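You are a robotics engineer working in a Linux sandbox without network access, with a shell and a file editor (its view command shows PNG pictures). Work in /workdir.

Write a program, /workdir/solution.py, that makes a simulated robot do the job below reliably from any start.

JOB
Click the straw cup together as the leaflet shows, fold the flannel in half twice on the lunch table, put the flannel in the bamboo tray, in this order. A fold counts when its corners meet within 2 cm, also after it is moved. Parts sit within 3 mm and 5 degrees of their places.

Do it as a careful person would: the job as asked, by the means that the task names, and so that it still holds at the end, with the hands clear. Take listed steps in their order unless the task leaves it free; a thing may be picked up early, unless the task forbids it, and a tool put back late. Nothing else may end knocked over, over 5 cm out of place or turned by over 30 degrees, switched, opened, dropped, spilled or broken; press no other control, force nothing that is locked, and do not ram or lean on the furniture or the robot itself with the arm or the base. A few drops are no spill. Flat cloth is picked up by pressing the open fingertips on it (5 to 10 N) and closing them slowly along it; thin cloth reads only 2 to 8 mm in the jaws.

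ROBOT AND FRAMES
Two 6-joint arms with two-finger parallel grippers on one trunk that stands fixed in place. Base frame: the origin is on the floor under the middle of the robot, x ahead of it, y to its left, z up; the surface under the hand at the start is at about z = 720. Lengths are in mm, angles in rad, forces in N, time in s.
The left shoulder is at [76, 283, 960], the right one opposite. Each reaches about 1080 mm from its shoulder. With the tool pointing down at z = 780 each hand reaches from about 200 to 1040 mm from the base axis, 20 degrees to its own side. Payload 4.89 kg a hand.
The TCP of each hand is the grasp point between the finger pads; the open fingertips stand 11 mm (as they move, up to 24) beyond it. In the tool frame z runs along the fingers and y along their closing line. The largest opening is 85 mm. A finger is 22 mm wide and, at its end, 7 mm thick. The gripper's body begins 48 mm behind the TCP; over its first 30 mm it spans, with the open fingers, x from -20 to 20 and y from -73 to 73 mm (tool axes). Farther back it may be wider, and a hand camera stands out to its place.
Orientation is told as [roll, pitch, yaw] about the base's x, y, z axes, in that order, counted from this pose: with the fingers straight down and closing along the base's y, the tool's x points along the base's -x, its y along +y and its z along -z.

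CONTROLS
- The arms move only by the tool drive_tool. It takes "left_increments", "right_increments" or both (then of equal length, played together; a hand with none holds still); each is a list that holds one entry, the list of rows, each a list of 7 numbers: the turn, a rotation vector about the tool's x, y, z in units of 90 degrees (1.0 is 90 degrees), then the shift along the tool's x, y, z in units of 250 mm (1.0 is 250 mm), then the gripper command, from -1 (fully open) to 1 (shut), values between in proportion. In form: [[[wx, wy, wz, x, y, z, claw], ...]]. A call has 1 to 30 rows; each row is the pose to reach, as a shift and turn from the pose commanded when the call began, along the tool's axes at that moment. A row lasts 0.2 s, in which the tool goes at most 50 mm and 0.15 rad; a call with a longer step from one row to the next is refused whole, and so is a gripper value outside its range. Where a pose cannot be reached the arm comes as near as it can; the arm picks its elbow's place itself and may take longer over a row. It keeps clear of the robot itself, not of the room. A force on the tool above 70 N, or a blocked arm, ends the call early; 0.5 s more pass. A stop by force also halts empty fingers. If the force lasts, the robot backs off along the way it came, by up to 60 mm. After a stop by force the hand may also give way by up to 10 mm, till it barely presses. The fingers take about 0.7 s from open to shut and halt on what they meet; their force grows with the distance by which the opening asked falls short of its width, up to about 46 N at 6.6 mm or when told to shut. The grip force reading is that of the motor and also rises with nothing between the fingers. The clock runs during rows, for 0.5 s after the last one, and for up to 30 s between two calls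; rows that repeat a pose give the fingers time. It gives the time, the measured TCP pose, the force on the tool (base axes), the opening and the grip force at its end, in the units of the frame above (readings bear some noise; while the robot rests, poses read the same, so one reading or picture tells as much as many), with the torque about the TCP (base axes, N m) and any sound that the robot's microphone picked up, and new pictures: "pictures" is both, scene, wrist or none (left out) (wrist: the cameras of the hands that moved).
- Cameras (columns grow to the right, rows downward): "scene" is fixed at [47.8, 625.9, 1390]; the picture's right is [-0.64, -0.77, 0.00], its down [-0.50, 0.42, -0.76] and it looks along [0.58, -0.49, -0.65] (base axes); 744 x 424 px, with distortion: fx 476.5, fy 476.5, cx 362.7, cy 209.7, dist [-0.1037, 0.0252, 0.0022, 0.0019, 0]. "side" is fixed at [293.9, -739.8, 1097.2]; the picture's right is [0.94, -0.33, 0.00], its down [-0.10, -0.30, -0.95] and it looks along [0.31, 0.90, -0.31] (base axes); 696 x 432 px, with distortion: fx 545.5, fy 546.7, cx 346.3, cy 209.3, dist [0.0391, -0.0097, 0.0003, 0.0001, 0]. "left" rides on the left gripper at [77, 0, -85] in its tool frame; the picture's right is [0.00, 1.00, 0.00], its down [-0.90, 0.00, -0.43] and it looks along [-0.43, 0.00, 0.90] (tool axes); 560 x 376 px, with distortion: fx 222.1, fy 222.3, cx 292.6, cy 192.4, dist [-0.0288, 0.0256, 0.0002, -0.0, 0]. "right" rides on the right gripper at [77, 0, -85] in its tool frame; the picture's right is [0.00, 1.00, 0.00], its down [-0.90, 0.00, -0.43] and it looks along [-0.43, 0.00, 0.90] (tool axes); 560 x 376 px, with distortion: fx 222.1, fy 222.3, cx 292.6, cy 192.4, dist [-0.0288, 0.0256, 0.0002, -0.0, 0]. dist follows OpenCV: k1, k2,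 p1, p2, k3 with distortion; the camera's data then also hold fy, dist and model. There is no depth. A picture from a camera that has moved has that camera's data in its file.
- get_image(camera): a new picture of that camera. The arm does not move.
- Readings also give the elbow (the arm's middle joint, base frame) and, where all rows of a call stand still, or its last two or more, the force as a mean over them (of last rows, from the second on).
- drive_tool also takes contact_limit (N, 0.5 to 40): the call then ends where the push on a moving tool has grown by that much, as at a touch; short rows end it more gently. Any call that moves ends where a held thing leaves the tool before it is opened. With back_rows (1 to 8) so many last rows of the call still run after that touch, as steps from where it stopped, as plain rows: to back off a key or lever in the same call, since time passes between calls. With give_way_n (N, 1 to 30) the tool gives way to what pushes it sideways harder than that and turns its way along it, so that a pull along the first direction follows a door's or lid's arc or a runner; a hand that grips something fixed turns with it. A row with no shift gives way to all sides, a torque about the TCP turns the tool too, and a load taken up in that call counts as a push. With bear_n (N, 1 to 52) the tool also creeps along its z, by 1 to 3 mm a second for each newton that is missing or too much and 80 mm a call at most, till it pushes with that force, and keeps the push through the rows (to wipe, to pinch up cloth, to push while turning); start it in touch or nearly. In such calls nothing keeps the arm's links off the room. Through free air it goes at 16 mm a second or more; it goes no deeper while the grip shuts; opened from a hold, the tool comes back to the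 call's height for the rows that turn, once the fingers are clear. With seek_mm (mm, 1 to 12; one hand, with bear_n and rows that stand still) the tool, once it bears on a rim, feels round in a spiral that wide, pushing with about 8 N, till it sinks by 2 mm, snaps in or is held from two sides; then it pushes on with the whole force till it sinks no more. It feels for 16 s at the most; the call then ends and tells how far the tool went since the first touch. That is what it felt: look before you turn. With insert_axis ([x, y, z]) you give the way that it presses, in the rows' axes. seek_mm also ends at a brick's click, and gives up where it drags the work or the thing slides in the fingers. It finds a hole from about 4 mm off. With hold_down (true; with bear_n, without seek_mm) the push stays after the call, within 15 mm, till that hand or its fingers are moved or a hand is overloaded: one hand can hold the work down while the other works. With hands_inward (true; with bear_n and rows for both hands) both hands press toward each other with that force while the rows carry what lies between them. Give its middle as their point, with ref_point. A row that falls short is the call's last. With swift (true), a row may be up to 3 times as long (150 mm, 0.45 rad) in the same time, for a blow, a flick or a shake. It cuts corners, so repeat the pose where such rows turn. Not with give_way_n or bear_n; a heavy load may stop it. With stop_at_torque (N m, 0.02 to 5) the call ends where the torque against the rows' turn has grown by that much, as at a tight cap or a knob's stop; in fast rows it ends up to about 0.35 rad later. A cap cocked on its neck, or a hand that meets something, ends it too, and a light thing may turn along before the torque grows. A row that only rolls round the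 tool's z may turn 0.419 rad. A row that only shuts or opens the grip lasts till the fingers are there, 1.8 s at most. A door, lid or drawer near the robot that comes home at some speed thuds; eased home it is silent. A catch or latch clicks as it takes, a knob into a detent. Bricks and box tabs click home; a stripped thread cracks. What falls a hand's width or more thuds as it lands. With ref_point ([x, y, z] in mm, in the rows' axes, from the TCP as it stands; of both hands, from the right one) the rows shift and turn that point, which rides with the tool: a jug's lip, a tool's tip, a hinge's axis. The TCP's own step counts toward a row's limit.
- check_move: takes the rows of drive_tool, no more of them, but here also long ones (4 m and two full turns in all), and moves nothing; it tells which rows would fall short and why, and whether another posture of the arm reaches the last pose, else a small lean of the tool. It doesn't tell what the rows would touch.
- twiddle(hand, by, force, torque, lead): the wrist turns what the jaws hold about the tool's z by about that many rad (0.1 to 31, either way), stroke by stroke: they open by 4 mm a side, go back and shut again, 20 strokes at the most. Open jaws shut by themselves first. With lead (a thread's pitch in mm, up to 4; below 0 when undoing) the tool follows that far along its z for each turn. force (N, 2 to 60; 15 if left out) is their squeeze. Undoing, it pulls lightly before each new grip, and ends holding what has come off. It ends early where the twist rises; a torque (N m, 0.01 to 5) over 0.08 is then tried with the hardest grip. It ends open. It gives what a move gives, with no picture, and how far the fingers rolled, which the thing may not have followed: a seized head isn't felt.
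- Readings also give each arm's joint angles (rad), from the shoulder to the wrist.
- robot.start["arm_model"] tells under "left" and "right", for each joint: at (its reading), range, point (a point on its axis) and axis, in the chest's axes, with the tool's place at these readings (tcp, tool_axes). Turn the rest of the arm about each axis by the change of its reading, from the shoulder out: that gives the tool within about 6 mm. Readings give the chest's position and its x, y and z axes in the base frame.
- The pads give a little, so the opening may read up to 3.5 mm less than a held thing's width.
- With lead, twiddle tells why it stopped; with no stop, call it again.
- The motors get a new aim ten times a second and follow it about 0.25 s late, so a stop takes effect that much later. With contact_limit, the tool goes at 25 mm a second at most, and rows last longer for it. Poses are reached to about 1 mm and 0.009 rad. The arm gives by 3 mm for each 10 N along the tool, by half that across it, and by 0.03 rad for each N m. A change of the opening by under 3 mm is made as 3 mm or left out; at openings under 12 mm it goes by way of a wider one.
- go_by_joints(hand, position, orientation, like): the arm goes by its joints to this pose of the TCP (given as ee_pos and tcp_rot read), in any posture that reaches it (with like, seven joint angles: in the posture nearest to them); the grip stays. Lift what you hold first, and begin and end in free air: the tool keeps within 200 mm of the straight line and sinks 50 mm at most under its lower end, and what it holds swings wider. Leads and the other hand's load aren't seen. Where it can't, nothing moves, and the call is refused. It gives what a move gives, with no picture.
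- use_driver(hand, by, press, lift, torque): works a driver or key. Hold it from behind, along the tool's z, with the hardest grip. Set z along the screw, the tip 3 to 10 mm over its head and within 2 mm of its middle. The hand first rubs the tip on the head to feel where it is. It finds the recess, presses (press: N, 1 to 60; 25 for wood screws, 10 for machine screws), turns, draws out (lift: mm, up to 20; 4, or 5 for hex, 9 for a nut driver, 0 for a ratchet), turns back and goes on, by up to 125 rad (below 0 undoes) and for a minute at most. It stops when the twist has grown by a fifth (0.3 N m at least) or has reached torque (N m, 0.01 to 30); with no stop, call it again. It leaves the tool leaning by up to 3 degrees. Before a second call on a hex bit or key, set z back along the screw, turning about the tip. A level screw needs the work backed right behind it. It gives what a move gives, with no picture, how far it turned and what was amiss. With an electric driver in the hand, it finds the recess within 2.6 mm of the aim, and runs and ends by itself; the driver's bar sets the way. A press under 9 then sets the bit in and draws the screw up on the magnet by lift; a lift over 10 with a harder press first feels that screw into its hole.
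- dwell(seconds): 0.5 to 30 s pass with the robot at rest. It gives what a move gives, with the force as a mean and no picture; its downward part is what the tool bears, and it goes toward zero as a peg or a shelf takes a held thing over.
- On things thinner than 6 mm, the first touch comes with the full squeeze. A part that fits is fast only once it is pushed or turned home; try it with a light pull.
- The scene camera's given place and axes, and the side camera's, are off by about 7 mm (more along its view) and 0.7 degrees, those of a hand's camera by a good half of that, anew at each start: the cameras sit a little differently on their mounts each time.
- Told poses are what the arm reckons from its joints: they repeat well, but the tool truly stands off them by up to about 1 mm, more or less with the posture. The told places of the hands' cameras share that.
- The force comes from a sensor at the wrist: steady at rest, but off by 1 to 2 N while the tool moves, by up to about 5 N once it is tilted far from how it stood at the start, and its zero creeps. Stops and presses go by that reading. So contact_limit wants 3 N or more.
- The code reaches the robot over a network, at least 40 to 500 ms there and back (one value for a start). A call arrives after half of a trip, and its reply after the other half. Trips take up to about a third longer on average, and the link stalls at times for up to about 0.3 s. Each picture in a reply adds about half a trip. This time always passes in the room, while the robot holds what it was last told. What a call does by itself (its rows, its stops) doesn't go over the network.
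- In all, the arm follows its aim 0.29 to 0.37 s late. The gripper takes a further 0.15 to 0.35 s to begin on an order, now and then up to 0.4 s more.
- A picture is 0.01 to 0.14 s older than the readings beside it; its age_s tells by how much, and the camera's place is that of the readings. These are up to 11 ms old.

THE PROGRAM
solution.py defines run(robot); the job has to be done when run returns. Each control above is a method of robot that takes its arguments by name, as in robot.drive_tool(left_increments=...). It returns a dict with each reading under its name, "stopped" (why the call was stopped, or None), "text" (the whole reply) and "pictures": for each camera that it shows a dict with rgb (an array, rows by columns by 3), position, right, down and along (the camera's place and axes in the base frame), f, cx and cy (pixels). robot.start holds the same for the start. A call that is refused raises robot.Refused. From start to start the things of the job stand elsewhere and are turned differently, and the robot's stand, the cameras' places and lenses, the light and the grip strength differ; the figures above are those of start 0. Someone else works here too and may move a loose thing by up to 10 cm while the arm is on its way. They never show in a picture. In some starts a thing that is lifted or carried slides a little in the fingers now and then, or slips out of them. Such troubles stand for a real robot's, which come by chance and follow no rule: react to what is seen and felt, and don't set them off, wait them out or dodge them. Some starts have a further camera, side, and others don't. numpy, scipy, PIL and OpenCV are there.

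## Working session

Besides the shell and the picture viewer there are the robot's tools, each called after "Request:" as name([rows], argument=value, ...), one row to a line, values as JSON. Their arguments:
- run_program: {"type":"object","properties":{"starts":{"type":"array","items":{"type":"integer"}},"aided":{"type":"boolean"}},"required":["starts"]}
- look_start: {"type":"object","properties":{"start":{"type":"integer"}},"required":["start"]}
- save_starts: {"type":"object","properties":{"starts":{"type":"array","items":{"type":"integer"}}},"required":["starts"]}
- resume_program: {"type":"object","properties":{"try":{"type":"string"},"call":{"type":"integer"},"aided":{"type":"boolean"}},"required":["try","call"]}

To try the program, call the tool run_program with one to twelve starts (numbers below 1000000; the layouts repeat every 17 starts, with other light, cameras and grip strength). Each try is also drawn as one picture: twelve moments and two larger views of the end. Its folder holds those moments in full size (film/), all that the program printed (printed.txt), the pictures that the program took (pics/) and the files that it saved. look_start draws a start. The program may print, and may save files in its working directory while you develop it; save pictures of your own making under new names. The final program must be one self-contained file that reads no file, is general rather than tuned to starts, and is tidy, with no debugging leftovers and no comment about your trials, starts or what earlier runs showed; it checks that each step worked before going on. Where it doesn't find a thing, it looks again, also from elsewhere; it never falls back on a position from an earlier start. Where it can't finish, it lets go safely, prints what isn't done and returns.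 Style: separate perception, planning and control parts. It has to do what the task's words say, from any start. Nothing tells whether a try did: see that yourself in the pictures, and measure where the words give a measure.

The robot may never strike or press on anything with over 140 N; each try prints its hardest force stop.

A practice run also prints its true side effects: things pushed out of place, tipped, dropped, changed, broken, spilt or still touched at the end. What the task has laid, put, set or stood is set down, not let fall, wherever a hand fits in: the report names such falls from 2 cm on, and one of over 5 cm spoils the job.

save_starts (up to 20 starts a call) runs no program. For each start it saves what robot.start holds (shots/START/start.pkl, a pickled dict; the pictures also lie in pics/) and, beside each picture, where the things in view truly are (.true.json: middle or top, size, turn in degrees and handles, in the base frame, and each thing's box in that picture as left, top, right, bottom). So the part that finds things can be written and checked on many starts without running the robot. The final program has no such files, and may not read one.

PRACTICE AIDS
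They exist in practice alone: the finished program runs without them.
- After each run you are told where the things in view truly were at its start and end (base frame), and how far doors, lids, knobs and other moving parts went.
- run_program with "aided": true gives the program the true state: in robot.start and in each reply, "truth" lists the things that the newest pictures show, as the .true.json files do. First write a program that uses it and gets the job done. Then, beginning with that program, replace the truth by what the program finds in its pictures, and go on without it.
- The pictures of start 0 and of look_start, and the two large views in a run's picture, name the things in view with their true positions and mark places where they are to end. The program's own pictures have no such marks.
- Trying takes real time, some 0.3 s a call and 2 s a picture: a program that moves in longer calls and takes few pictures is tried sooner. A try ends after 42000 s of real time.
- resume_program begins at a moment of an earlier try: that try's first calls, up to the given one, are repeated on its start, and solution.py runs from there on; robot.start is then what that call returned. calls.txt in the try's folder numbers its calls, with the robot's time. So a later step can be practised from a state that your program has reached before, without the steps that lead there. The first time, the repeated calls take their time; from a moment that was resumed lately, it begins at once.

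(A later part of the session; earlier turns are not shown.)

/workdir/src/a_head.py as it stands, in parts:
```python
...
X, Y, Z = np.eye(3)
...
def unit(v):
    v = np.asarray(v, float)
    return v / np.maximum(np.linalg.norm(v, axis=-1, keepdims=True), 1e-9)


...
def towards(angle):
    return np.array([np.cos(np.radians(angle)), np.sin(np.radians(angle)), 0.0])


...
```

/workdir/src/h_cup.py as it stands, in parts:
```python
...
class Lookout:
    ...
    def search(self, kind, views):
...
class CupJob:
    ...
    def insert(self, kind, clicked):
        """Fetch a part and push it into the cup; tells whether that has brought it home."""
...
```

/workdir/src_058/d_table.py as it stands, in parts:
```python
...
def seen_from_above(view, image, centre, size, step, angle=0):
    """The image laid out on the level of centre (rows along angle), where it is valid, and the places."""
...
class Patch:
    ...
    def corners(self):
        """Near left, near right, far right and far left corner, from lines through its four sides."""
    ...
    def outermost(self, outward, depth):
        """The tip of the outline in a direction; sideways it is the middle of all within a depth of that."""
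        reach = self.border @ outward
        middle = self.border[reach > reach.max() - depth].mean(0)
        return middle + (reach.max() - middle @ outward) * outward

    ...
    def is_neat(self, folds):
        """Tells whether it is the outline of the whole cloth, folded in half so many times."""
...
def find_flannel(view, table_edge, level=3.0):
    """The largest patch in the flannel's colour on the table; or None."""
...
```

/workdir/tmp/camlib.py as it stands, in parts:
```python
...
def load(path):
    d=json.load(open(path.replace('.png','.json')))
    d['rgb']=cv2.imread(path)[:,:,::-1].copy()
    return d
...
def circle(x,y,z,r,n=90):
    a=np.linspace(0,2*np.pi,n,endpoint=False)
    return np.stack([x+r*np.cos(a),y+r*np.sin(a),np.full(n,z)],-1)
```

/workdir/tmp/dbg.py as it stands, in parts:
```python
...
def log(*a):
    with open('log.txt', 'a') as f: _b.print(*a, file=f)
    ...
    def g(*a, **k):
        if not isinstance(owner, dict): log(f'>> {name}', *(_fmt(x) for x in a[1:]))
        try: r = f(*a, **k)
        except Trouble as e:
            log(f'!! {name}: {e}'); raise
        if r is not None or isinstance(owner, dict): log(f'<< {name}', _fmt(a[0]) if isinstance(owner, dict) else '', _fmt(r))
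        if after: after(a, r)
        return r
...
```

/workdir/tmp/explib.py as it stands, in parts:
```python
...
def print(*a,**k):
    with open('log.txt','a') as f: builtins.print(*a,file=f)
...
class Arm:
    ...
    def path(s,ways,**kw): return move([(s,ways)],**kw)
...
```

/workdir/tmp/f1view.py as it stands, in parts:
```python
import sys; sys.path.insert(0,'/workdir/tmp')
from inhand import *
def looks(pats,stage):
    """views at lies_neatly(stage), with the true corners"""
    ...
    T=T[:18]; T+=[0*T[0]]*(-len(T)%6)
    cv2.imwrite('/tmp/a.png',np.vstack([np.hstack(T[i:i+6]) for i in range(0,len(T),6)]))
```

```bash
cd /workdir; cat > tmp/reg2.py <<'E'
import sys,glob,re,numpy as np
np.set_printoptions(precision=1,suppress=True,linewidth=220)
R=[]
for d in sorted(sum((glob.glob(f'/workdir/runs/{p}_start*') for p in sys.argv[1:]),[])):
    L=open(d+'/log.txt').read().split('\n'); st=None; S={}; P={}; hands=[]; feel=[]; g=None
    for i,l in enumerate(L):
        if l.startswith('>> lies_neatly'): st=int(l.split()[-1])
        if l.startswith('>> fold_once'): hands=[]; feel=[]; inf=True
        if l.startswith('<< feel_heights') and 1 not in S: feel.append(eval(l.split('  ')[1]))
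        if l.startswith('<< pinch') and 1 not in S: g=float(re.search(r' g([\d.]+)/',L[i-1])[1])
        if l.startswith('<< observe') and st is not None: P[st]=np.array(eval(re.search(r'corners (\[\[.*?\]\])',l)[1])),np.array(eval(re.search(r'tips (\[\[.*?\]\])',l)[1]))
        if l.startswith('   CLOTH seen') and st is not None: S[st]=(np.array(eval(re.search(r'\[\[.*?\]\]',l)[0]),float),np.array(eval(re.search(r' c (\[.*?\])',l)[1])))
        if l.startswith('<< lies_neatly'): st=None
    if len(S)<3: continue
    C=S[0][0]; idx=[int(np.argmax((C-C.mean(0))@k)) for k in ([-1,1,0],[-1,-1,0],[1,-1,0],[1,1,0])]
    C=C[idx]; A=S[1][0][idx]; B=S[2][0][idx]; p=P[0][0]
    n=B[:,:2].mean(0)-S[2][1]; a=np.arctan2(n[1],n[0])-np.radians(135); D=(B[:,:2]-B[0,:2])@np.array([[np.cos(a),-np.sin(a)],[np.sin(a),np.cos(a)]])
    u=(A[0]-A[1])[:2]; hd=np.degrees(np.arctan2(-u[0],u[1])); u/=np.linalg.norm(u)
    row=np.r_[(A[2]-A[1])[:2]@u,D[2,1],D[2,1]-D[1,1],p[1]-C[1,:2],p[2]-C[2,:2],C[2,2],(A[1]-C[1])[:2],A[2,:2]-p[1],A[2,2],np.linalg.norm((C[2]-C[3])[:2]),np.linalg.norm((C[2]-C[1])[:2]),(C[2]-C[1])[1],hd,g,feel[-1][0]]
    R.append(row); print(d[-3:],' '.join(f'{x:6.1f}' for x in row))
R=np.array(R); N='s lat lat-top nrx nry frx fry frz lowdx lowdy topx topy topz farlen sidelen shear hd g feel'.split()
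print('   ',' '.join(f'{x:>6}' for x in N))
for nm,v in (('avg',R.mean(0)),('sd ',R.std(0)),('c s',np.corrcoef(R.T)[0]*10),('c l',np.corrcoef(R.T)[1]*10)): print(nm,' '.join(f'{x:6.1f}' for x in v))
E
python3 tmp/reg2.py 043 044 052 053 054
```

```text
376   33.4   -1.1    3.6   -5.0   -1.0    2.0   -1.0    3.0    1.0    1.0   -1.0   35.0   13.0  292.1  287.0    3.0    3.5    3.7    4.5
378   30.2    5.6    8.9   -3.0   -3.0    8.0    1.0    3.0    3.0   -1.0    1.0   32.0   13.0  291.0  287.1   -6.0    2.6    2.4    4.7
379   33.9   -1.3   -6.3   -2.0    0.0    6.0    2.0    3.0    3.0    0.0    5.0   34.0   15.0  292.0  279.0    2.0    5.1    2.3    5.0
380   33.1   -2.1    7.8   -4.0   -2.0    5.0   -4.0    3.0    2.0   -2.0    3.0   33.0   14.0  288.2  287.0    2.0    3.3    2.5    4.2
382   32.2   -6.6  -11.6   -3.0   -6.0    4.0   -8.0    3.0    5.0    0.0    3.0   38.0   15.0  286.3  292.2   11.0    2.6    2.6    4.5
383   34.1   -1.0    2.1   -7.0    0.0    5.0   -5.0    3.0    3.0   -2.0    5.0   32.0   15.0  288.0  289.1   -7.0    1.6    2.4    4.8
384   33.7    7.7   10.7   -4.0   -2.0    1.0   -2.0    3.0    3.0   -1.0   -2.0   34.0   13.0  290.1  285.1    8.0    5.3    3.6    4.5
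385   34.2   -5.7    0.4   -5.0   -6.0    3.0   -7.0    3.0    3.0    0.0    3.0   40.0   20.0  287.3  292.3   14.0    2.4    3.5    4.2
386   29.4   17.2   14.2   -3.0   -2.0    3.0   -2.0    3.0    1.0    1.0   -2.0   32.0   13.0  292.0  280.1    7.0    4.7    4.0    5.3
387   40.0   -6.6   -2.2   -6.0   -2.0   -1.0   -2.0    8.0    2.0   -2.0   -2.0   39.0   16.0  284.4  286.6   19.0    8.3    2.8    5.0
388   32.1   -3.5   -4.9   -1.0   -3.0    4.0   -4.0    3.0    5.0    0.0    3.0   35.0   15.0  290.0  282.1    6.0    5.3    3.6    5.7
389   29.3    3.0    1.8   -1.0   -3.0    1.0   -3.0    3.0   -1.0   -6.0  -12.0   25.0   17.0  291.2  286.3   27.0    7.1    3.5    4.7
390   28.2    0.3    0.3   -4.0   -5.0    7.0   -1.0    3.0    5.0    2.0    5.0   35.0   13.0  289.0  288.2   12.0    3.2    2.3    5.0
391   30.1   -2.9   -0.8   -5.0   -6.0    5.0   -6.0    3.0    4.0    0.0    5.0   36.0   15.0  289.0  293.1    6.0    0.8    3.5    4.5
392   32.3    8.5    8.3   -4.0   -1.0    2.0   -4.0    3.0    3.0    0.0   -1.0   33.0   14.0  287.1  282.1   -6.0    2.6    3.6    4.3
393   32.7   14.2   15.7   -6.0   -1.0    1.0   -2.0    3.0    1.0    2.0   -3.0   35.0   12.0  288.2  289.4   16.0    4.5    3.6    4.5
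394   29.8  -12.1   -4.3   -1.0   -3.0    8.0   -2.0    3.0    3.0   -1.0    9.0   32.0   17.0  287.0  287.2  -10.0    2.2    2.3    4.3
395   30.8    6.9    5.4    1.0   -4.0    3.0   -4.0    3.0    5.0    1.0    4.0   36.0   21.0  288.3  285.3   13.0    6.1    3.6    5.2
396   39.2    3.7    3.9   -2.0   -1.0    6.0   -3.0    3.0    1.0   -8.0   -1.0   32.0   14.0  292.2  290.0    0.0    3.1    3.6    5.0
397   42.4  -11.2  -11.4   -4.0    1.0    2.0   -3.0    3.0    5.0    0.0    3.0   41.0   19.0  283.2  283.2   11.0    6.7    2.4    5.2
398   26.1   -3.8    0.4   -6.0   -2.0   10.0  -10.0   19.0    0.0    1.0    0.0   29.0   14.0  280.1  285.5   17.0    0.8    2.8    4.0
399   33.0    0.2    1.5   -4.0    0.0    4.0   -4.0    3.0    2.0    0.0    5.0   33.0   17.0  286.2  291.0    4.0    3.1    3.2    5.0
400   31.1    3.9   -1.1   -1.0   -6.0    7.0   -4.0    3.0    6.0    0.0    4.0   37.0   17.0  287.8  292.8   21.0    4.3    2.4    4.8
401   29.6    9.6   16.4   -4.0   -3.0    2.0    0.0    3.0    2.0    1.0   -2.0   33.0   13.0  292.1  283.1    8.0    5.5    2.3    4.2
402   27.1   10.2    5.2   -5.0   -2.0    3.0    2.0    3.0   -1.0    2.0    0.0   31.0   14.0  290.0  288.0   -2.0    1.8    3.5    5.2
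403   33.3  -11.5   -3.7   -4.0   -3.0    1.0   -7.0    3.0    2.0    2.0    1.0   38.0   19.0  290.1  286.1    9.0    4.3    2.4    4.8
404   30.4    5.8    3.2   -6.0    0.0    5.0   -2.0    3.0    1.0    1.0    1.0   31.0   14.0  288.1  285.0    4.0    4.4    3.6    4.5
405   35.0   -2.7   -3.2   -5.0   -3.0    4.0   -6.0    3.0    4.0    1.0    7.0   39.0   22.0  289.0  290.1    8.0    1.8    2.4    4.5
406   27.8    6.5   -0.4   -4.0    0.0    7.0    3.0    3.0   -1.0    0.0    7.0   28.0   15.0  282.0  280.1   -8.0    2.7    2.4    4.5
407   32.2    8.0    7.0   -5.0   -1.0    2.0   -2.0    3.0    1.0    1.0    1.0   34.0   13.0  286.2  291.0   -2.0    2.8    3.7    4.3
408   29.1    8.4    5.7   -1.0   -8.0    4.0   -5.0    3.0    6.0   -2.0    4.0   35.0   17.0  286.8  293.4   15.0    4.7    2.5    4.5
409   37.1  -12.5   -8.9   -4.0   -4.0    3.0   -7.0    3.0    4.0    0.0    4.0   41.0   22.0  289.2  292.2   10.0    2.8    3.9    4.7
410   29.7    5.2    5.7   -5.0   -2.0    4.0   -4.0    3.0    2.0    0.0   -2.0   31.0   11.0  292.5  291.4   16.0    4.9    2.5    5.0
411   31.8   -2.1   -4.1   -3.0   -2.0    5.0   -3.0    3.0    1.0    1.0    6.0   35.0   19.0  285.1  286.0    3.0    3.1    2.3    4.2
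412   34.9   -5.2   -1.3   -5.0    0.0    4.0   -3.0    3.0    1.0    0.0    6.0   35.0   18.0  283.0  285.0    1.0    3.7    3.1    5.0
415   33.2   -7.9   -0.6   -5.0   -3.0    3.0   -6.0    4.0    5.0   -2.0    6.0   34.0   23.0  284.3  292.2   10.0    3.3    2.8    4.5
413   38.0   -2.6    0.8   -3.0    1.0    6.0   -5.0    3.0    3.0   -1.0    4.0   36.0   17.0  290.2  289.1    6.0    4.5    2.4    4.8
414   35.9   -3.4   -4.0   -5.0   -1.0    6.0   -4.0    3.0    1.0   -1.0    8.0   36.0   20.0  285.0  287.0   -3.0    1.8    2.3    4.5
416   31.1   -0.3    4.9   -4.0   -1.0    4.0   -5.0    3.0    3.0    1.0    5.0   33.0   15.0  286.1  290.0    0.0    3.2    2.4    5.0
417   31.6   12.8    3.9   -6.0    1.0    3.0   -3.0    3.0    1.0    2.0   -1.0   32.0   13.0  289.3  284.2   11.0    5.4    2.2    4.8
418   31.0   16.8    5.5   -7.0   -2.0    2.0   -2.0    3.0    1.0    2.0   -4.0   34.0   12.0  294.4  288.2   10.0    5.6    2.8    4.2
419   28.4   10.0   13.9   -5.0   -3.0    4.0   -3.0    3.0    1.0    2.0   -1.0   33.0   12.0  285.1  288.0    5.0    3.4    2.4    5.2
420   33.4    2.5    5.1   -2.0   -3.0    0.0   -1.0    3.0    5.0    0.0    2.0   36.0   17.0  293.4  285.3   13.0    6.4    2.3    4.3
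421   33.1    1.5   -4.0   -4.0    0.0    5.0   -3.0    3.0    4.0    0.0    5.0   33.0   13.0  287.0  289.0   -3.0    3.2    2.3    4.2
422   28.3    9.1   10.9   -7.0   -1.0    6.0   -1.0    3.0    0.0    0.0    2.0   29.0   14.0  283.0  281.0    2.0    3.8    3.5    4.8
425   36.2   -8.4   -6.5   -6.0   -5.0    4.0   -6.0    3.0    3.0    0.0    2.0   41.0   20.0  289.2  291.1    9.0    2.0    3.6    4.0
427   35.3   -2.2    0.1   -3.0   -2.0    3.0   -4.0    3.0    3.0    1.0    0.0   38.0   15.0  293.0  284.1    7.0    4.1    2.3    5.0
432   35.4   19.1   14.3   -9.0    0.0  -17.0  -10.0   11.0  -17.0   -9.0  -24.0   25.0   24.0  252.3  287.6   30.0    5.7    6.0    6.2
423   39.1   -8.2   -8.0   -5.0   -1.0    2.0   -6.0    3.0    1.0   -1.0    3.0   39.0   13.0  287.0  290.0   -5.0    1.4    2.4    4.5
424   34.1   11.0    7.1   -6.0   -3.0    1.0   -3.0    3.0    2.0    2.0   -1.0   39.0   14.0  290.0  291.0    0.0    0.6    2.4    4.5
426   37.3   -7.0   -0.5   -6.0   -1.0    4.0   -2.0    3.0    2.0    0.0    2.0   38.0   15.0  285.2  289.1    6.0    3.4    2.4    5.2
428   35.9   -7.6   -5.2   -4.0   -2.0    7.0    0.0    3.0    1.0   -1.0    7.0   37.0   18.0  283.0  282.0   -5.0    2.8    3.6    4.8
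429   39.0  -16.9  -10.5   -5.0   -2.0    5.0   -6.0    3.0    0.0   -1.0    3.0   40.0   18.0  288.0  287.0   -4.0    1.4    3.6    4.5
430   31.5    3.8    3.1   -3.0   -2.0    3.0   -1.0    3.0    2.0    0.0   -3.0   33.0   12.0  291.1  284.1    8.0    4.7    3.7    4.5
431   33.1    8.0    7.2   -5.0   -2.0    5.0    0.0    3.0    3.0    0.0    1.0   35.0   14.0  291.0  290.1   -7.0    1.2    2.3    4.2
433   35.3    3.2    4.1   -2.0   -2.0    1.0   -4.0    3.0    5.0    1.0    2.0   38.0   19.0  289.4  284.4   15.0    6.7    2.9    4.2
434   33.2    3.4    2.7   -7.0    1.0    2.0    0.0    3.0    1.0    2.0   -1.0   34.0   14.0  289.0  289.0   -2.0    1.4    3.7    4.2
435   32.1    7.1    7.8   -1.0   -2.0    5.0   -4.0    3.0    2.0    1.0    0.0   35.0   15.0  291.1  284.3   12.0    4.7    3.5    5.8
437   49.9  -15.4  -22.8   -2.0   -6.0   -1.0  -10.0    3.0  -21.0   -4.0  -16.0   52.0   26.0  291.7  291.3   27.0    2.2    2.8    5.8
449   28.6    2.9    2.4   -3.0    2.0   -1.0    2.0    3.0   -1.0    0.0   -8.0   26.0   17.0  280.2  288.3   13.0    3.7    3.1    5.0
         s    lat lat-top    nrx    nry    frx    fry    frz  lowdx  lowdy   topx   topy   topz farlen sidelen  shear     hd      g   feel
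avg   33.2    1.1    1.6   -4.1   -2.1    3.4   -3.3    3.5    1.6   -0.2    1.0   34.8   16.0  287.6  287.3    6.5    3.6    3.0    4.7
sd     4.0    8.2    7.3    1.9    2.0    3.5    2.8    2.3    4.2    2.1    5.5    4.3    3.3    5.6    3.5    8.9    1.7    0.7    0.5
c s   10.0   -5.4   -5.8   -0.3    0.4   -2.7   -3.7   -1.1   -3.6   -3.7   -1.6    7.4    5.0   -0.0    1.6    1.2    0.1    0.2    2.3
c l   -5.4   10.0    8.5   -1.5    1.9   -2.7    3.7    0.2   -0.6    0.9   -3.6   -5.8   -4.7   -0.9   -1.9    0.8    2.6    2.5    0.7
```

```bash
cd /workdir; cat >> tmp/reg2.py <<'E'
K=R[(R[:,N.index('topx')]>-7)&(R[:,N.index('frz')]<6)]
def reg(y,xs):
    Y=K[:,N.index(y)]; X=np.c_[K[:,[N.index(x) for x in xs]],np.ones(len(K))]; w=np.linalg.lstsq(X,Y,rcond=None)[0]; r=Y-X@w
    se=np.sqrt(np.diag(np.linalg.inv(X.T@X))*r.var()*len(K)/(len(K)-len(w)))
    print(y,len(K),'sd %.1f res %.1f'%(Y.std(),r.std()),' '.join(f'{x} {a:.2f}({b:.2f})' for x,a,b in zip(xs,w,se)))
for y in ('s','topx','topy','lat','lat-top'):
    reg(y,['nrx','nry','frx','fry']); reg(y,['nrx','nry','frx','fry','hd','shear','farlen','sidelen','g'])
reg('lat',['s','topx','topz']); reg('lat',['topy','topx','topz','nrx','nry','lowdx','lowdy']); reg('lat-top',['s','topx','topz'])
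E
python3 tmp/reg2.py 043 044 052 053 054 | tail -13
```

```text
s 54 sd 3.2 res 2.5 nrx 0.18(0.22) nry 0.85(0.21) frx -0.10(0.20) fry -0.74(0.17)
s 54 sd 3.2 res 2.5 nrx 0.41(0.32) nry 1.00(0.31) frx -0.21(0.25) fry -0.67(0.21) hd -0.47(0.64) shear 0.04(0.12) farlen 0.02(0.14) sidelen 0.03(0.17) g -0.04(0.67)
topx 54 sd 3.1 res 2.4 nrx 0.23(0.21) nry 0.16(0.20) frx 0.97(0.18) fry -0.43(0.16)
topx 54 sd 3.1 res 1.8 nrx 0.60(0.23) nry 0.08(0.22) frx 0.45(0.18) fry -0.27(0.15) hd -0.49(0.45) shear -0.00(0.09) farlen -0.50(0.10) sidelen -0.04(0.12) g -1.15(0.47)
topy 54 sd 3.0 res 2.3 nrx 0.03(0.21) nry -0.28(0.20) frx -0.36(0.18) fry -0.57(0.15)
topy 54 sd 3.0 res 2.2 nrx 0.39(0.28) nry 0.04(0.28) frx -0.54(0.22) fry -0.47(0.18) hd -1.28(0.56) shear 0.21(0.11) farlen -0.05(0.13) sidelen -0.19(0.15) g -0.64(0.59)
lat 54 sd 7.8 res 6.4 nrx -0.17(0.57) nry -0.63(0.54) frx -1.25(0.50) fry 1.90(0.42)
lat 54 sd 7.8 res 6.1 nrx -0.66(0.78) nry -0.31(0.76) frx -0.50(0.61) fry 1.91(0.50) hd 0.94(1.53) shear 0.11(0.29) farlen 0.44(0.35) sidelen 0.29(0.40) g 1.00(1.62)
lat-top 54 sd 6.7 res 5.7 nrx -0.26(0.51) nry -0.60(0.48) frx -1.13(0.45) fry 1.38(0.37)
lat-top 54 sd 6.7 res 5.5 nrx -0.88(0.70) nry -0.73(0.68) frx -0.52(0.55) fry 1.25(0.45) hd 1.73(1.39) shear -0.15(0.27) farlen 0.37(0.31) sidelen 0.33(0.36) g 1.42(1.46)
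lat 54 sd 7.8 res 4.7 s -1.19(0.23) topx -1.18(0.28) topz -0.31(0.32)
lat 54 sd 7.8 res 4.4 topy -1.59(0.30) topx -1.32(0.29) topz 0.07(0.36) nrx 0.22(0.46) nry -0.41(0.40) lowdx 0.42(0.53) lowdy 1.16(0.44)
lat-top 54 sd 6.7 res 4.3 s -0.96(0.21) topx -1.16(0.26) topz -0.03(0.30)
```

```bash
cd /workdir; cat > tmp/cor.py <<'E'
import sys; sys.path.insert(0,'/workdir/tmp')
from f1view import *
np.set_printoptions(precision=1,suppress=True,linewidth=220)
D=[]
for nm,v,C,edge in looks(['043_*','044_*','052_*','053_*','054_*'],0):
    p=find_flannel(v,edge,3)
    if not p or not p.whole or not p.is_neat(0): continue
    idx=[int(np.argmax((C-C.mean(0))@k)) for k in ([-1,1,0],[-1,-1,0],[1,-1,0],[1,1,0])]
    D.append((nm,v,C[idx],edge,p))
pickle.dump(D,open('/tmp/cor.pkl','wb')); print(len(D))
T=[]
for nm,v,C,edge,p in D[-24:]:
    im,_,pl=seen_from_above(v,v.rgb,C[2]*[1,1,0]+[-25,25,3],(100,100),.4)
    im=(np.clip(im*.9,0,1)*255).astype(np.uint8)[...,::-1].copy(); px=lambda k:(int((k[1]-pl[0,0,1])/.4),int((k[0]-pl[0,0,0])/.4))
    for k in p.border[::2]: cv2.circle(im,px(k),0,(0,0,0),1)
    cv2.circle(im,px(C[2]),3,(255,0,0),1); cv2.circle(im,px(p.corners()[2]),3,(0,0,255),1)
    cv2.putText(im,nm,(5,20),0,.6,(0,0,0),2); T.append(im[:250,:250])
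cv2.imwrite('/tmp/a.png',np.vstack([np.hstack(T[i:i+6]) for i in range(0,len(T),6)]))
E
python3 tmp/cor.py
```

```text
82
```

View /tmp/a.png

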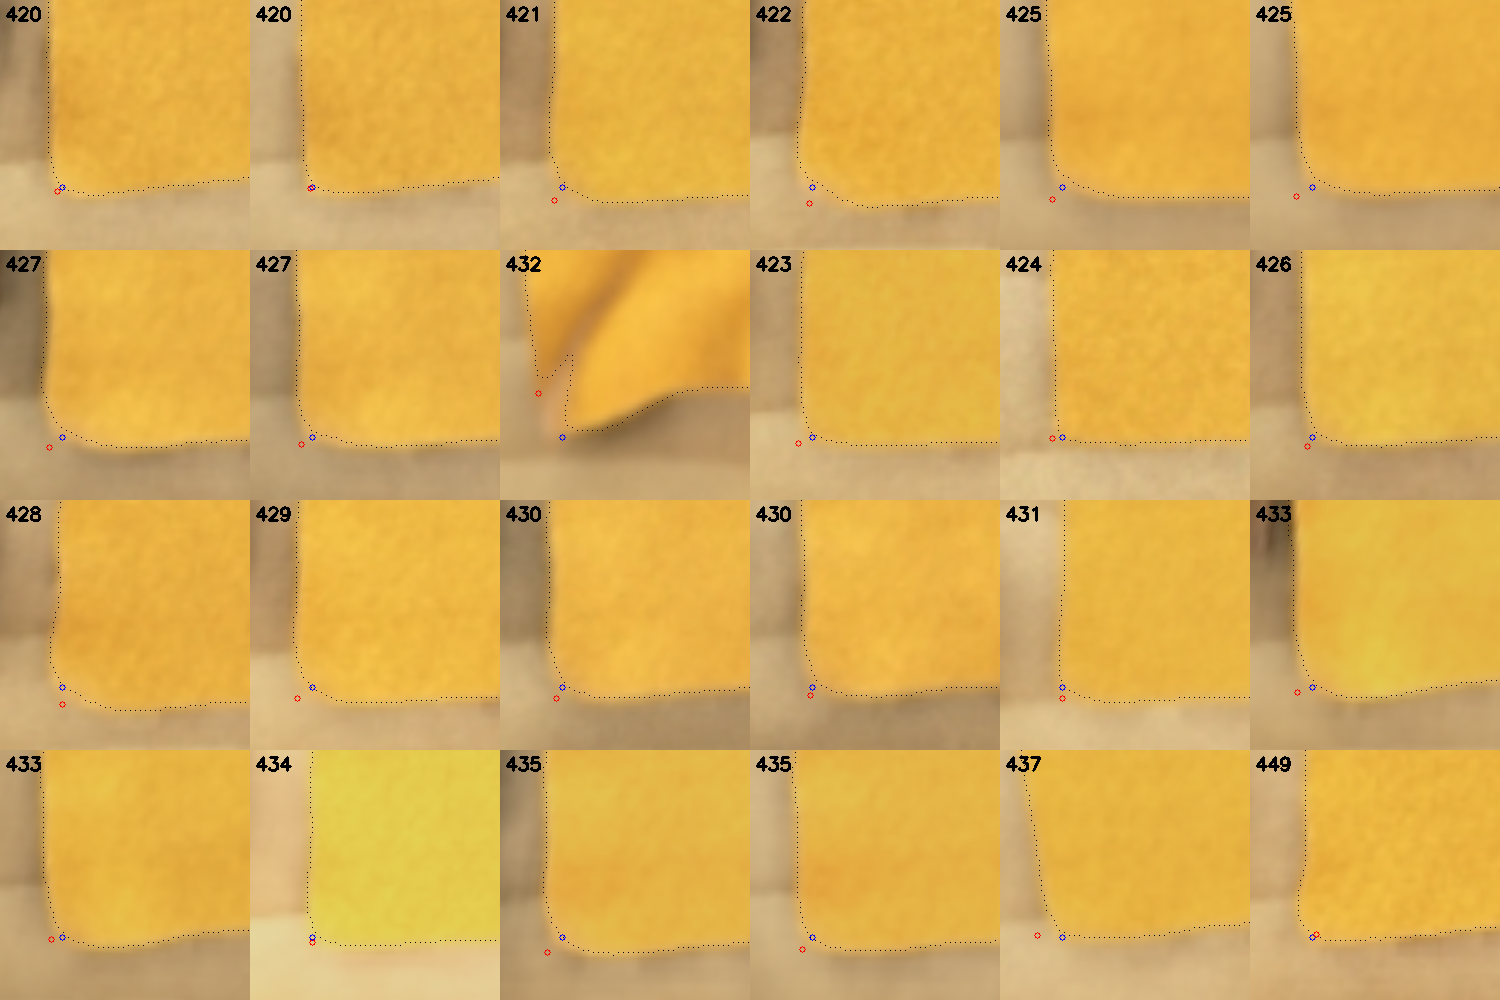

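```bash
cd /workdir; cat > tmp/cor2.py <<'E'
import sys; sys.path.insert(0,'/workdir/tmp')
from f1view import *
np.set_printoptions(precision=1,suppress=True,linewidth=220)
D=pickle.load(open('/tmp/cor.pkl','rb')); D=[d for d in D if d[2][:,2].max()<6]; print(len(D))
def local(p,lo,hi):
    out=[]
    K=p.corners()
    for i,a in enumerate((135,-135,-45,45)):
        t=p.outermost(towards(p.heading+a),4); lines=[]
        for j in (i-1,(i+1)%4):
            way=unit(K[j]-K[i]); al=(p.border-t)@way; off=(p.border-t)@np.cross(Z,way); m=(al>lo)&(al<hi)&(abs(off)<20)
            dx,dy,x,y=cv2.fitLine(p.border[m,:2].astype(np.float32),cv2.DIST_L2,0,.01,.01).ravel(); lines.append((dy,-dx,dx*y-dy*x))
        c=np.cross(*lines); out.append(c/c[2])
    return np.array(out)
E={'line':lambda p:p.corners(),**{f'tip{d}':(lambda p,d=d:np.array([p.outermost(towards(p.heading+a),d) for a in (135,-135,-45,45)])) for d in (2,4,6,10,16)},'loc5-30':lambda p:local(p,5,30),'loc10-60':lambda p:local(p,10,60)}
for k,f in E.items():
    e=np.array([(f(p)-C)[:,:2].ravel() for nm,v,C,edge,p in D]); print(f'{k:8}','mean',e.mean(0),'sd',e.std(0))
E
python3 tmp/cor2.py
```

```text
27
line     mean [-3.7  1.6 -4.1 -1.5  3.3 -3.  -1.2  3.9] sd [1.4 2.1 1.7 1.5 1.9 2.5 1.8 2.4]
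tip2     mean [ 0.8 -0.7  0.6  0.9 -1.8  0.6 -1.8 -0.6] sd [1.5 0.9 1.1 0.6 1.5 1.4 1.2 1.3]
tip4     mean [ 0.8 -0.7  0.6  0.9 -1.7  0.7 -1.7 -0.7] sd [1.5 0.9 1.  0.6 1.4 1.5 1.3 1.4]
tip6     mean [ 0.8 -0.7  0.5  0.9 -1.6  0.8 -1.9 -0.5] sd [1.5 0.9 1.1 0.6 1.4 1.6 1.3 1.3]
tip10    mean [ 0.7 -0.8  0.7  0.8 -1.3  1.  -2.2 -0.2] sd [1.4 0.8 1.  0.6 1.3 1.8 1.3 1.4]
tip16    mean [ 0.6 -0.9  0.5  0.9 -1.1  1.3 -2.3 -0.1] sd [1.4 0.9 1.1 0.7 1.3 1.8 1.3 1.5]
loc5-30  mean [-0.7  0.8 -0.4 -0.6  1.  -2.9  0.8  1.6] sd [1.5 1.  1.1 0.7 2.  1.5 1.4 1.4]
loc10-60 mean [-1.   0.5 -0.7 -1.3  5.3 -5.   1.4  2.6] sd [1.4 0.7 1.1 0.6 1.9 1.8 1.5 1.5]
```

```bash
cd /workdir; cat >> tmp/cor2.py <<'E'
import subprocess
rows={l.split()[0]:np.array(l.split()[1:],float) for l in subprocess.getoutput('python3 tmp/reg2.py 043 044 052 053 054').split('\n') if l[:3].isdigit()}
D={d[0]:d for d in pickle.load(open('/tmp/cor.pkl','rb'))}
for k in ('line','tip2','tip4','tip10','loc5-30'):
    print(k)
    for c,n in enumerate(('near left','near right','far right','far left')):
        for hi in (0,1):
            e=np.array([(E[k](p)-C)[c,:2] for nm,v,C,edge,p in D.values() if (C[c,2]>=6)==hi])
            if len(e)>3: print('  ',n,'raised' if hi else 'flat  ',len(e),e.mean(0),e.std(0))
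    if k=='line': continue
    K=[n for n in D if n in rows and rows[n][10]>-7 and rows[n][7]<6]
    X=np.array([np.r_[(D[n][4].corners()-E[k](D[n][4]))[1:3,:2].ravel(),1] for n in K]); 
    for j,nm in ((0,'s'),(1,'lat'),(2,'lat-top')):
        Y=np.array([rows[n][j] for n in K]); w=np.linalg.lstsq(X,Y,rcond=None)[0]; print('  ',nm,len(K),w,Y.std().round(1),(Y-X@w).std().round(1),'mean diff',X.mean(0))
E
python3 tmp/cor2.py | tail -52
```

```text
27
line     mean [-3.7  1.6 -4.1 -1.5  3.3 -3.  -1.2  3.9] sd [1.4 2.1 1.7 1.5 1.9 2.5 1.8 2.4]
tip2     mean [ 0.8 -0.7  0.6  0.9 -1.8  0.6 -1.8 -0.6] sd [1.5 0.9 1.1 0.6 1.5 1.4 1.2 1.3]
tip4     mean [ 0.8 -0.7  0.6  0.9 -1.7  0.7 -1.7 -0.7] sd [1.5 0.9 1.  0.6 1.4 1.5 1.3 1.4]
tip6     mean [ 0.8 -0.7  0.5  0.9 -1.6  0.8 -1.9 -0.5] sd [1.5 0.9 1.1 0.6 1.4 1.6 1.3 1.3]
tip10    mean [ 0.7 -0.8  0.7  0.8 -1.3  1.  -2.2 -0.2] sd [1.4 0.8 1.  0.6 1.3 1.8 1.3 1.4]
tip16    mean [ 0.6 -0.9  0.5  0.9 -1.1  1.3 -2.3 -0.1] sd [1.4 0.9 1.1 0.7 1.3 1.8 1.3 1.5]
loc5-30  mean [-0.7  0.8 -0.4 -0.6  1.  -2.9  0.8  1.6] sd [1.5 1.  1.1 0.7 2.  1.5 1.4 1.4]
loc10-60 mean [-1.   0.5 -0.7 -1.3  5.3 -5.   1.4  2.6] sd [1.4 0.7 1.1 0.6 1.9 1.8 1.5 1.5]
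line
   near left flat   60 [-3.7  1.1] [1.6 2.3]
   near right flat   58 [-4.1 -2.1] [1.8 2. ]
   far right flat   57 [ 3.7 -3.1] [2.1 2.6]
   far left flat   17 [-1.1  4. ] [2.  2.6]
   far left raised 43 [2.  7.7] [2.2 2.5]
tip2
   near left flat   60 [ 0.7 -1. ] [1.3 1.1]
   near right flat   58 [0.8 0.7] [1.3 0.9]
   far right flat   57 [-1.5  0.5] [1.4 1.3]
   far left flat   17 [-1.9 -0.4] [1.3 1.2]
   far left raised 43 [0.2 0.8] [1.2 1.3]
   s 54 [ 0.5  0.8  0.2 -0.9 33.5] 3.2 2.7 mean diff [-5.  -2.8  5.4 -3.7  1. ]
   lat 54 [-0.6 -1.2 -1.5  2.7 13.1] 7.8 6.1 mean diff [-5.  -2.8  5.4 -3.7  1. ]
   lat-top 54 [-0.5 -0.5 -1.4  1.8 12.5] 6.7 5.4 mean diff [-5.  -2.8  5.4 -3.7  1. ]
tip4
   near left flat   60 [ 0.7 -1. ] [1.3 1.1]
   near right flat   58 [0.8 0.7] [1.3 0.9]
   far right flat   57 [-1.4  0.6] [1.4 1.3]
   far left flat   17 [-1.9 -0.4] [1.4 1.3]
   far left raised 43 [0.1 0.9] [1.2 1.3]
   s 54 [ 0.5  0.8  0.2 -1.  33.2] 3.2 2.7 mean diff [-5.  -2.8  5.3 -3.8  1. ]
   lat 54 [-0.6 -1.1 -1.5  2.6 13.1] 7.8 6.2 mean diff [-5.  -2.8  5.3 -3.8  1. ]
   lat-top 54 [-0.5 -0.4 -1.5  1.7 12.5] 6.7 5.5 mean diff [-5.  -2.8  5.3 -3.8  1. ]
tip10
   near left flat   60 [ 0.6 -1.2] [1.3 1.1]
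   near right flat   58 [1.  0.6] [1.3 0.9]
   far right flat   57 [-1.1  0.9] [1.4 1.5]
   far left flat   17 [-2.3 -0. ] [1.4 1.4]
   far left raised 43 [-0.3  1.3] [1.3 1.5]
   s 54 [ 0.5  0.7  0.1 -1.  32.8] 3.2 2.8 mean diff [-5.1 -2.7  5.  -4.1  1. ]
   lat 54 [-0.6 -0.9 -1.6  2.3 13.3] 7.8 6.3 mean diff [-5.1 -2.7  5.  -4.1  1. ]
   lat-top 54 [-0.6 -0.2 -1.6  1.3 12.1] 6.7 5.5 mean diff [-5.1 -2.7  5.  -4.1  1. ]
loc5-30
   near left flat   60 [-0.8  0.4] [1.4 1.3]
   near right flat   58 [-0.2 -0.5] [1.3 0.9]
   far right flat   57 [ 1.4 -2.9] [1.8 1.7]
   far left flat   17 [0.7 2. ] [1.5 1.2]
   far left raised 43 [1.5 1.4] [1.4 1.5]
   s 54 [ 0.6  0.9  0.4 -0.8 35.4] 3.2 2.6 mean diff [-3.9 -1.5  2.4 -0.2  1. ]
   lat 54 [-0.7 -1.2 -1.5  1.9  0.7] 7.8 6.4 mean diff [-3.9 -1.5  2.4 -0.2  1. ]
   lat-top 54 [-0.4 -0.5 -1.4  1.2  3.1] 6.7 5.6 mean diff [-3.9 -1.5  2.4 -0.2  1. ]
```

```bash
cd /workdir; ls; wc -l src/*.py; cat src/i_flannel.py
```

```text
keep
log.txt
pics
runs
shots
solution.py
src
src_018
src_021
src_023
src_025
src_028
src_029
src_030
src_032
src_033
src_035
src_037
src_039
src_043
src_044
src_052
src_053
src_054
src_055
src_058
start0
tmp
   242 src/a_head.py
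    98 src/b_view.py
   298 src/c_parts.py
   175 src/d_table.py
   231 src/e_plan.py
   206 src/f_clothplan.py
   218 src/g_control.py
   386 src/h_cup.py
   250 src/i_flannel.py
    23 src/j_run.py
  2127 total
# ---------------------------------------------------------------------------
# The job: the flannel
# ---------------------------------------------------------------------------

class FlannelJob:
    """Both hands spread the flannel and fold it once; the left one folds it again and takes it to the tray."""

    def __init__(self, rig, scene):
        self.rig, self.scene, self.left, self.right = rig, scene, rig.left, rig.right
        self.sides = {rig.left: 1, rig.right: -1}
        self.patch = None           # the flannel as last seen
        self.laid = False           # once it has been, its near hem is the one that hung free
        self.floor = {}             # the table's level as each hand's outer finger last felt it
        self.facing = None          # heading from its middle to where its four corners meet, while that is known

    def spot(self, ahead, aside=0.0, z=0.0):
        """A place counted from the table's edge and the middle of the free strip."""
        return np.array([self.scene.edge + ahead, self.scene.cloth_line + aside, z])

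    def park(self, arm):
        side = self.sides[arm]
        place = self.spot(200, 308, 250) if arm is self.left else self.spot(170, -452, 260)
        if side * (arm.aim.place[1] - place[1]) < -30 or arm.aim.place[2] < TRAVEL_LEVEL:
            arm.go(*arm.over_to(Way(place, pointing_down(0), WIDE_OPEN)))

    def look_down(self, arm, place, height):
        self.park(self.right if arm is self.left else self.left)
        return arm.look(*arm.over_to(camera_on(place, height, arm.base), 150))

    def observe(self, arm, near, level=3.0, height=420.0):
        """Find the whole flannel, from above; level is how high its outline lies."""
        for shift in (0, 0, 0, 200 * Y, -400 * Y):
            patch = find_flannel(self.look_down(arm, near + shift, height), self.scene.edge, level)
            if patch and patch.whole:
                self.patch = patch
                return patch
            near, height = patch.centre if patch else near + shift, min(height + 35, 470)
        raise Trouble('the flannel is not to be seen as a whole')

    def feel_heights(self, arm, pinch):
        """Touch down with one fingertip after the other; gives the heights of the inner and the outer one."""
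        def touch(inner, outer):
            start = replace(pinch, lean=30).pose(inner, outer, pinch.opening)
            arm.go(start._replace(opening=pinch.opening), step=10)
            if not arm.touch(start.place - 35 * Z, 3.5, step=3):
                raise Trouble('the fingers met nothing where the flannel should be')
            return np.array([inner, outer]) + arm.tcp[2] - start.place[2]

        inner, _ = touch(pinch.thickness + 14, 22)
        _, outer = touch(inner + 14, min(inner - pinch.thickness, 5) + 6)
        return inner, outer

    def find_footing(self, arm, pinch, steps):
        """Feel the heights; where the outer finger lands on the board or on the cloth, step off it."""
        inner, outer = self.feel_heights(arm, pinch)
        for _ in range(steps):
            if outer > self.floor.get(arm, .7) + 1.1:
                arm.shift(15 * Z)
                if self.scene.inset(pinch.spot + (pinch.opening + 7) * pinch.outward)[0] > -15:
                    pinch.opening -= 6
                else:
                    pinch.spot = pinch.spot + 7 * pinch.outward
                inner, outer = self.feel_heights(arm, pinch)
        if outer > (2.5 if steps else BOARD_THICKNESS + 3):
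            raise Trouble('the outer finger does not get down to the table')
        if steps:
            self.floor[arm] = outer
        return inner, outer

    def pinch(self, pinches, force=10.0, steps=2):
        """Set the open fingers on the cloth and close them along it; gives the height of the cloth's top."""
        drive = self.rig.drive
        drive({arm: arm.over_to(p.pose(p.thickness + 30, 38, p.opening)._replace(opening=p.opening), 130)
               for arm, p in pinches.items()})
        heights = {arm: self.find_footing(arm, p, steps) for arm, p in pinches.items()}
        drive({arm: pinches[arm].closing(inner - GIVE * force - .7, outer - GIVE * force)
               for arm, (inner, outer) in heights.items()}, hold=1, lenient=True)
        drive({arm: [Way(arm.aim.place + 15 * Z)] for arm in pinches}, step=10)
        self.check_hold(*pinches)
        return max(inner for inner, _ in heights.values())

    @staticmethod
    def hold(*arms):
        return min(arm.gap for arm in arms) > .6

    def check_hold(self, *arms):
        if not self.hold(*arms):
            raise Trouble('the flannel is not between the fingers')

    def slide(self, arm, start, goal, spin=0.0):
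        """Push the cloth over the table under the open fingertips."""
        arm.go(*arm.over_to(Way(at(start, 75), pointing_down(70), WIDE_OPEN)))
        if not arm.touch(at(start, 8), 4):
            raise Trouble('the fingers met nothing where the flannel should be')
        z = arm.tcp[2] - 1.5
        arm.go(Way(at(start, z)), Way(at(goal, z), pointing_down(70 + spin)), Way(at(goal, z + 4)), step=20)
        arm.shift(50 * Z)

    def corners_to_lift(self):
        """Two neighbouring corners, the right one first, after bringing them within reach of both hands."""
        tray = self.find_tray() if self.laid else None
        self.observe(self.left, self.patch.centre if self.patch else self.spot(250, 128))
        goal = self.spot(180, -27)
        for remaining in (3, 2, 1, 0):
            pairs = self.patch.corner_pairs(-X if self.laid else X)
            if not pairs:
                raise Trouble('the flannel shows no two corners')
            right, left = sorted(pairs[0], key=lambda tip: tip.place[1])
            askew = heading(left.place - right.place) - 90
            crowding = max(0, FINGER_ROOM - beyond_rim(left.place, tray)) if tray else 0
            if not remaining or abs(askew) < 50 and distance(self.patch.centre, goal) < 90 and not crowding:
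                return right, left
            if abs(askew) < 50 and crowding:
                self.slide(self.left, self.patch.centre, self.patch.centre - (crowding + 12) * Y)
            else:
                self.slide(self.left, self.patch.centre, goal, np.clip(-askew, -45, 45))
            self.observe(self.left, goal + 25 * X, height=380)

    def lay_out(self):
        """Lift the flannel by two corners, let it hang out and draw it flat onto the table."""
        drive = self.rig.drive
        tips = self.corners_to_lift()
        self.park(self.left)
        for arm in (self.right, self.left):
            self.pinch({arm: corner_pinch(tips, self.patch.centre, self.sides[arm], arm.base)}, 9, steps=0)
        drive({arm: [Way(at(arm.aim.place, 160), pointing_down(arm.yaw)),
                     Way(self.spot(155, side * 95, 350), pointing_down(-70 * side))]
               for arm, side in self.sides.items()}, step=35)
        drive({arm: [Way(self.spot(155, side * 165, 350))] for arm, side in self.sides.items()},
              step=3, contact_limit=3)
        self.check_hold(*self.sides)
        drive({arm: laying_ways(self.scene, arm.tcp[1] - 3 * side, side) for arm, side in self.sides.items()}, step=28)
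        drive({arm: smoothing_ways(arm.aim, side) for arm, side in self.sides.items()}, step=20)
        self.laid = True

    def lies_neatly(self, folds):
        """Look whether the flannel lies as it should after so many folds."""
        ahead, aside, level, height = ((225, -12, 3, 420), (95, 110, 5, 330), (105, 105, 12, 300))[folds]
        return self.observe(self.right, self.spot(ahead, aside), level, height).is_neat(folds)

    def keep_to_the_strip(self):
        """Draw a flat flannel that has come to lie near the board or the tray back to the middle."""
        astray = self.scene.cloth_line - self.patch.centre[1]
        if abs(astray) > ASTRAY:
            start = self.patch.centre + np.sign(astray) * .4 * CLOTH_SIDE * Y
            self.slide(self.right, start, start + astray * Y)
            if not self.lies_neatly(0):
                raise Trouble('the flannel does not lie flat')

    def turn_over(self, folds):
        """Carry out the hands' parts in a fold."""
        self.pinch({arm: fold.pinch for arm, fold in folds.items()}, 11)
        self.rig.drive({arm: fold.over() for arm, fold in folds.items()}, step=20)
        if not self.hold(*folds):
            self.rig.drive({arm: fold.back() for arm, fold in folds.items()}, step=20)
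        self.check_hold(*folds)
        self.rig.drive({arm: fold.out() for arm, fold in folds.items()}, step=20)

    def fold_once(self):
        """Carry the far hem over onto the near one."""
        self.keep_to_the_strip()
        self.turn_over({arm: first_fold(self.patch.corners(), side) for arm, side in self.sides.items()})

    def fold_again(self):
        """Carry the strip's right end over onto its left end."""
        self.park(self.right)
        self.turn_over({self.left: second_fold(self.patch)})

    def fold(self):
        """Lay out, fold and fold again; a look after each step tells whether to go on, repeat it or begin anew."""
        steps, done = (self.lay_out, self.fold_once, self.fold_again), 0
        for _ in range(9):
            with suppress(Trouble):
                persist(self.rig, steps[done], 1)
            done = next((count for count in (done + 1, done) if count and self.lies_neatly(count - 1)), 0)
            if done == len(steps):
                self.facing = 135.0
                return
        raise Trouble('it does not come to lie neatly')

    def find_tray(self):
        near = self.spot(235, 338, TRAY_RIM)
        for shift, height in ((0, 400), (-60 * X, 440), (80 * Y + 60 * X, 440)):
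            view = self.look_down(self.left, near + shift, height)
            tray = find_rectangle([view], (TRAY_SIDE,) * 2, near, 180)
            if tray:
                return tray
        raise Trouble('the tray is nowhere to be seen')

    def look_at_packet(self, arm, near, spin=0.0):
        """Find the packet; where it juts out over the table's edge, its outline from before fills in the rest."""
        known, seen = self.patch, self.observe(arm, near, 12, 300)
        on_table = seen.border[:, 0] > self.scene.edge + BRINK + 3
        if seen.is_neat(2) and not on_table.all():
            self.patch = known.moved_onto(seen.border[on_table], spin)
        return self.patch

    def bring_to_edge(self):
        """Push the packet till the corner where the flannel's four corners meet juts out over the table's edge."""
        arm, edge = self.right, self.scene.edge
        self.park(self.left)
        for _ in range(3):
            if self.patch.border[:, 0].min() < edge - OVERHANG + 8:
                return
            ways, spin = push_to_edge(self.patch, self.facing, edge, self.floor.get(arm, 0) + 2.5)
            arm.go(*arm.over_to(ways[0]._replace(place=ways[0].place + 40 * Z), 130))
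            arm.go(*ways, step=8)
            arm.shift(60 * Z)
            self.facing = 180.0
            if not self.look_at_packet(arm, at((edge + 60, self.patch.centre[1] - 30), 0), spin).is_neat(2):
                raise Trouble('the flannel has come apart')
        raise Trouble("the flannel does not come to the table's edge")

    def carry_to_tray(self):
        """Take the packet by all four corners, so that they cannot shift, and lay it in the tray; gives the tray."""
        arm = self.left
        self.bring_to_edge()
        tray = self.find_tray()
        plans = (jutting_corner_pinch(self.patch, lean) for lean in CARRYING_LEANS)
        pinch, approach, closing = next((plan for plan in plans if arm.can_reach(*plan[1])), (None,) * 3)
        if not pinch:
            raise Trouble('the left hand does not reach the flannel')
        arm.go(*arm.over_to(approach[0], 130))
        arm.go(*approach[1:], step=10)
        arm.go(*closing, step=6, hold=1)
        self.check_hold(arm)
        ways, there = carry_ways(pinch, self.patch.centre, tray)
        self.facing = None
        arm.go(*ways, step=20)
        self.check_hold(arm)
        arm.go(*there.opening_up(RELEASE, TRAY_FLOOR + 6), step=20)
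        return self.find_tray()

    def recover_packet(self):
        """After a failed carry: a packet that has fallen or come apart is folded anew, unless it is on the tray."""
        tray, packet = self.find_tray(), self.look_at_packet(self.left, self.patch.centre)
        if beyond_rim(packet.centre, tray) < 0:
            raise Trouble('the flannel has fallen onto the tray')
        if self.facing is None or not packet.is_neat(2):
            self.fold()

    def put_in_tray(self):
        tray = persist(self.rig, self.carry_to_tray, 3, self.recover_packet)
        packet = self.observe(self.left, tray.centre, 12, 300)
        if beyond_rim(packet.border, tray) > 15:
            raise Trouble('the flannel does not lie within the rim')
        if not packet.is_neat(2):
            raise Trouble('the flannel has come apart on the way')
```

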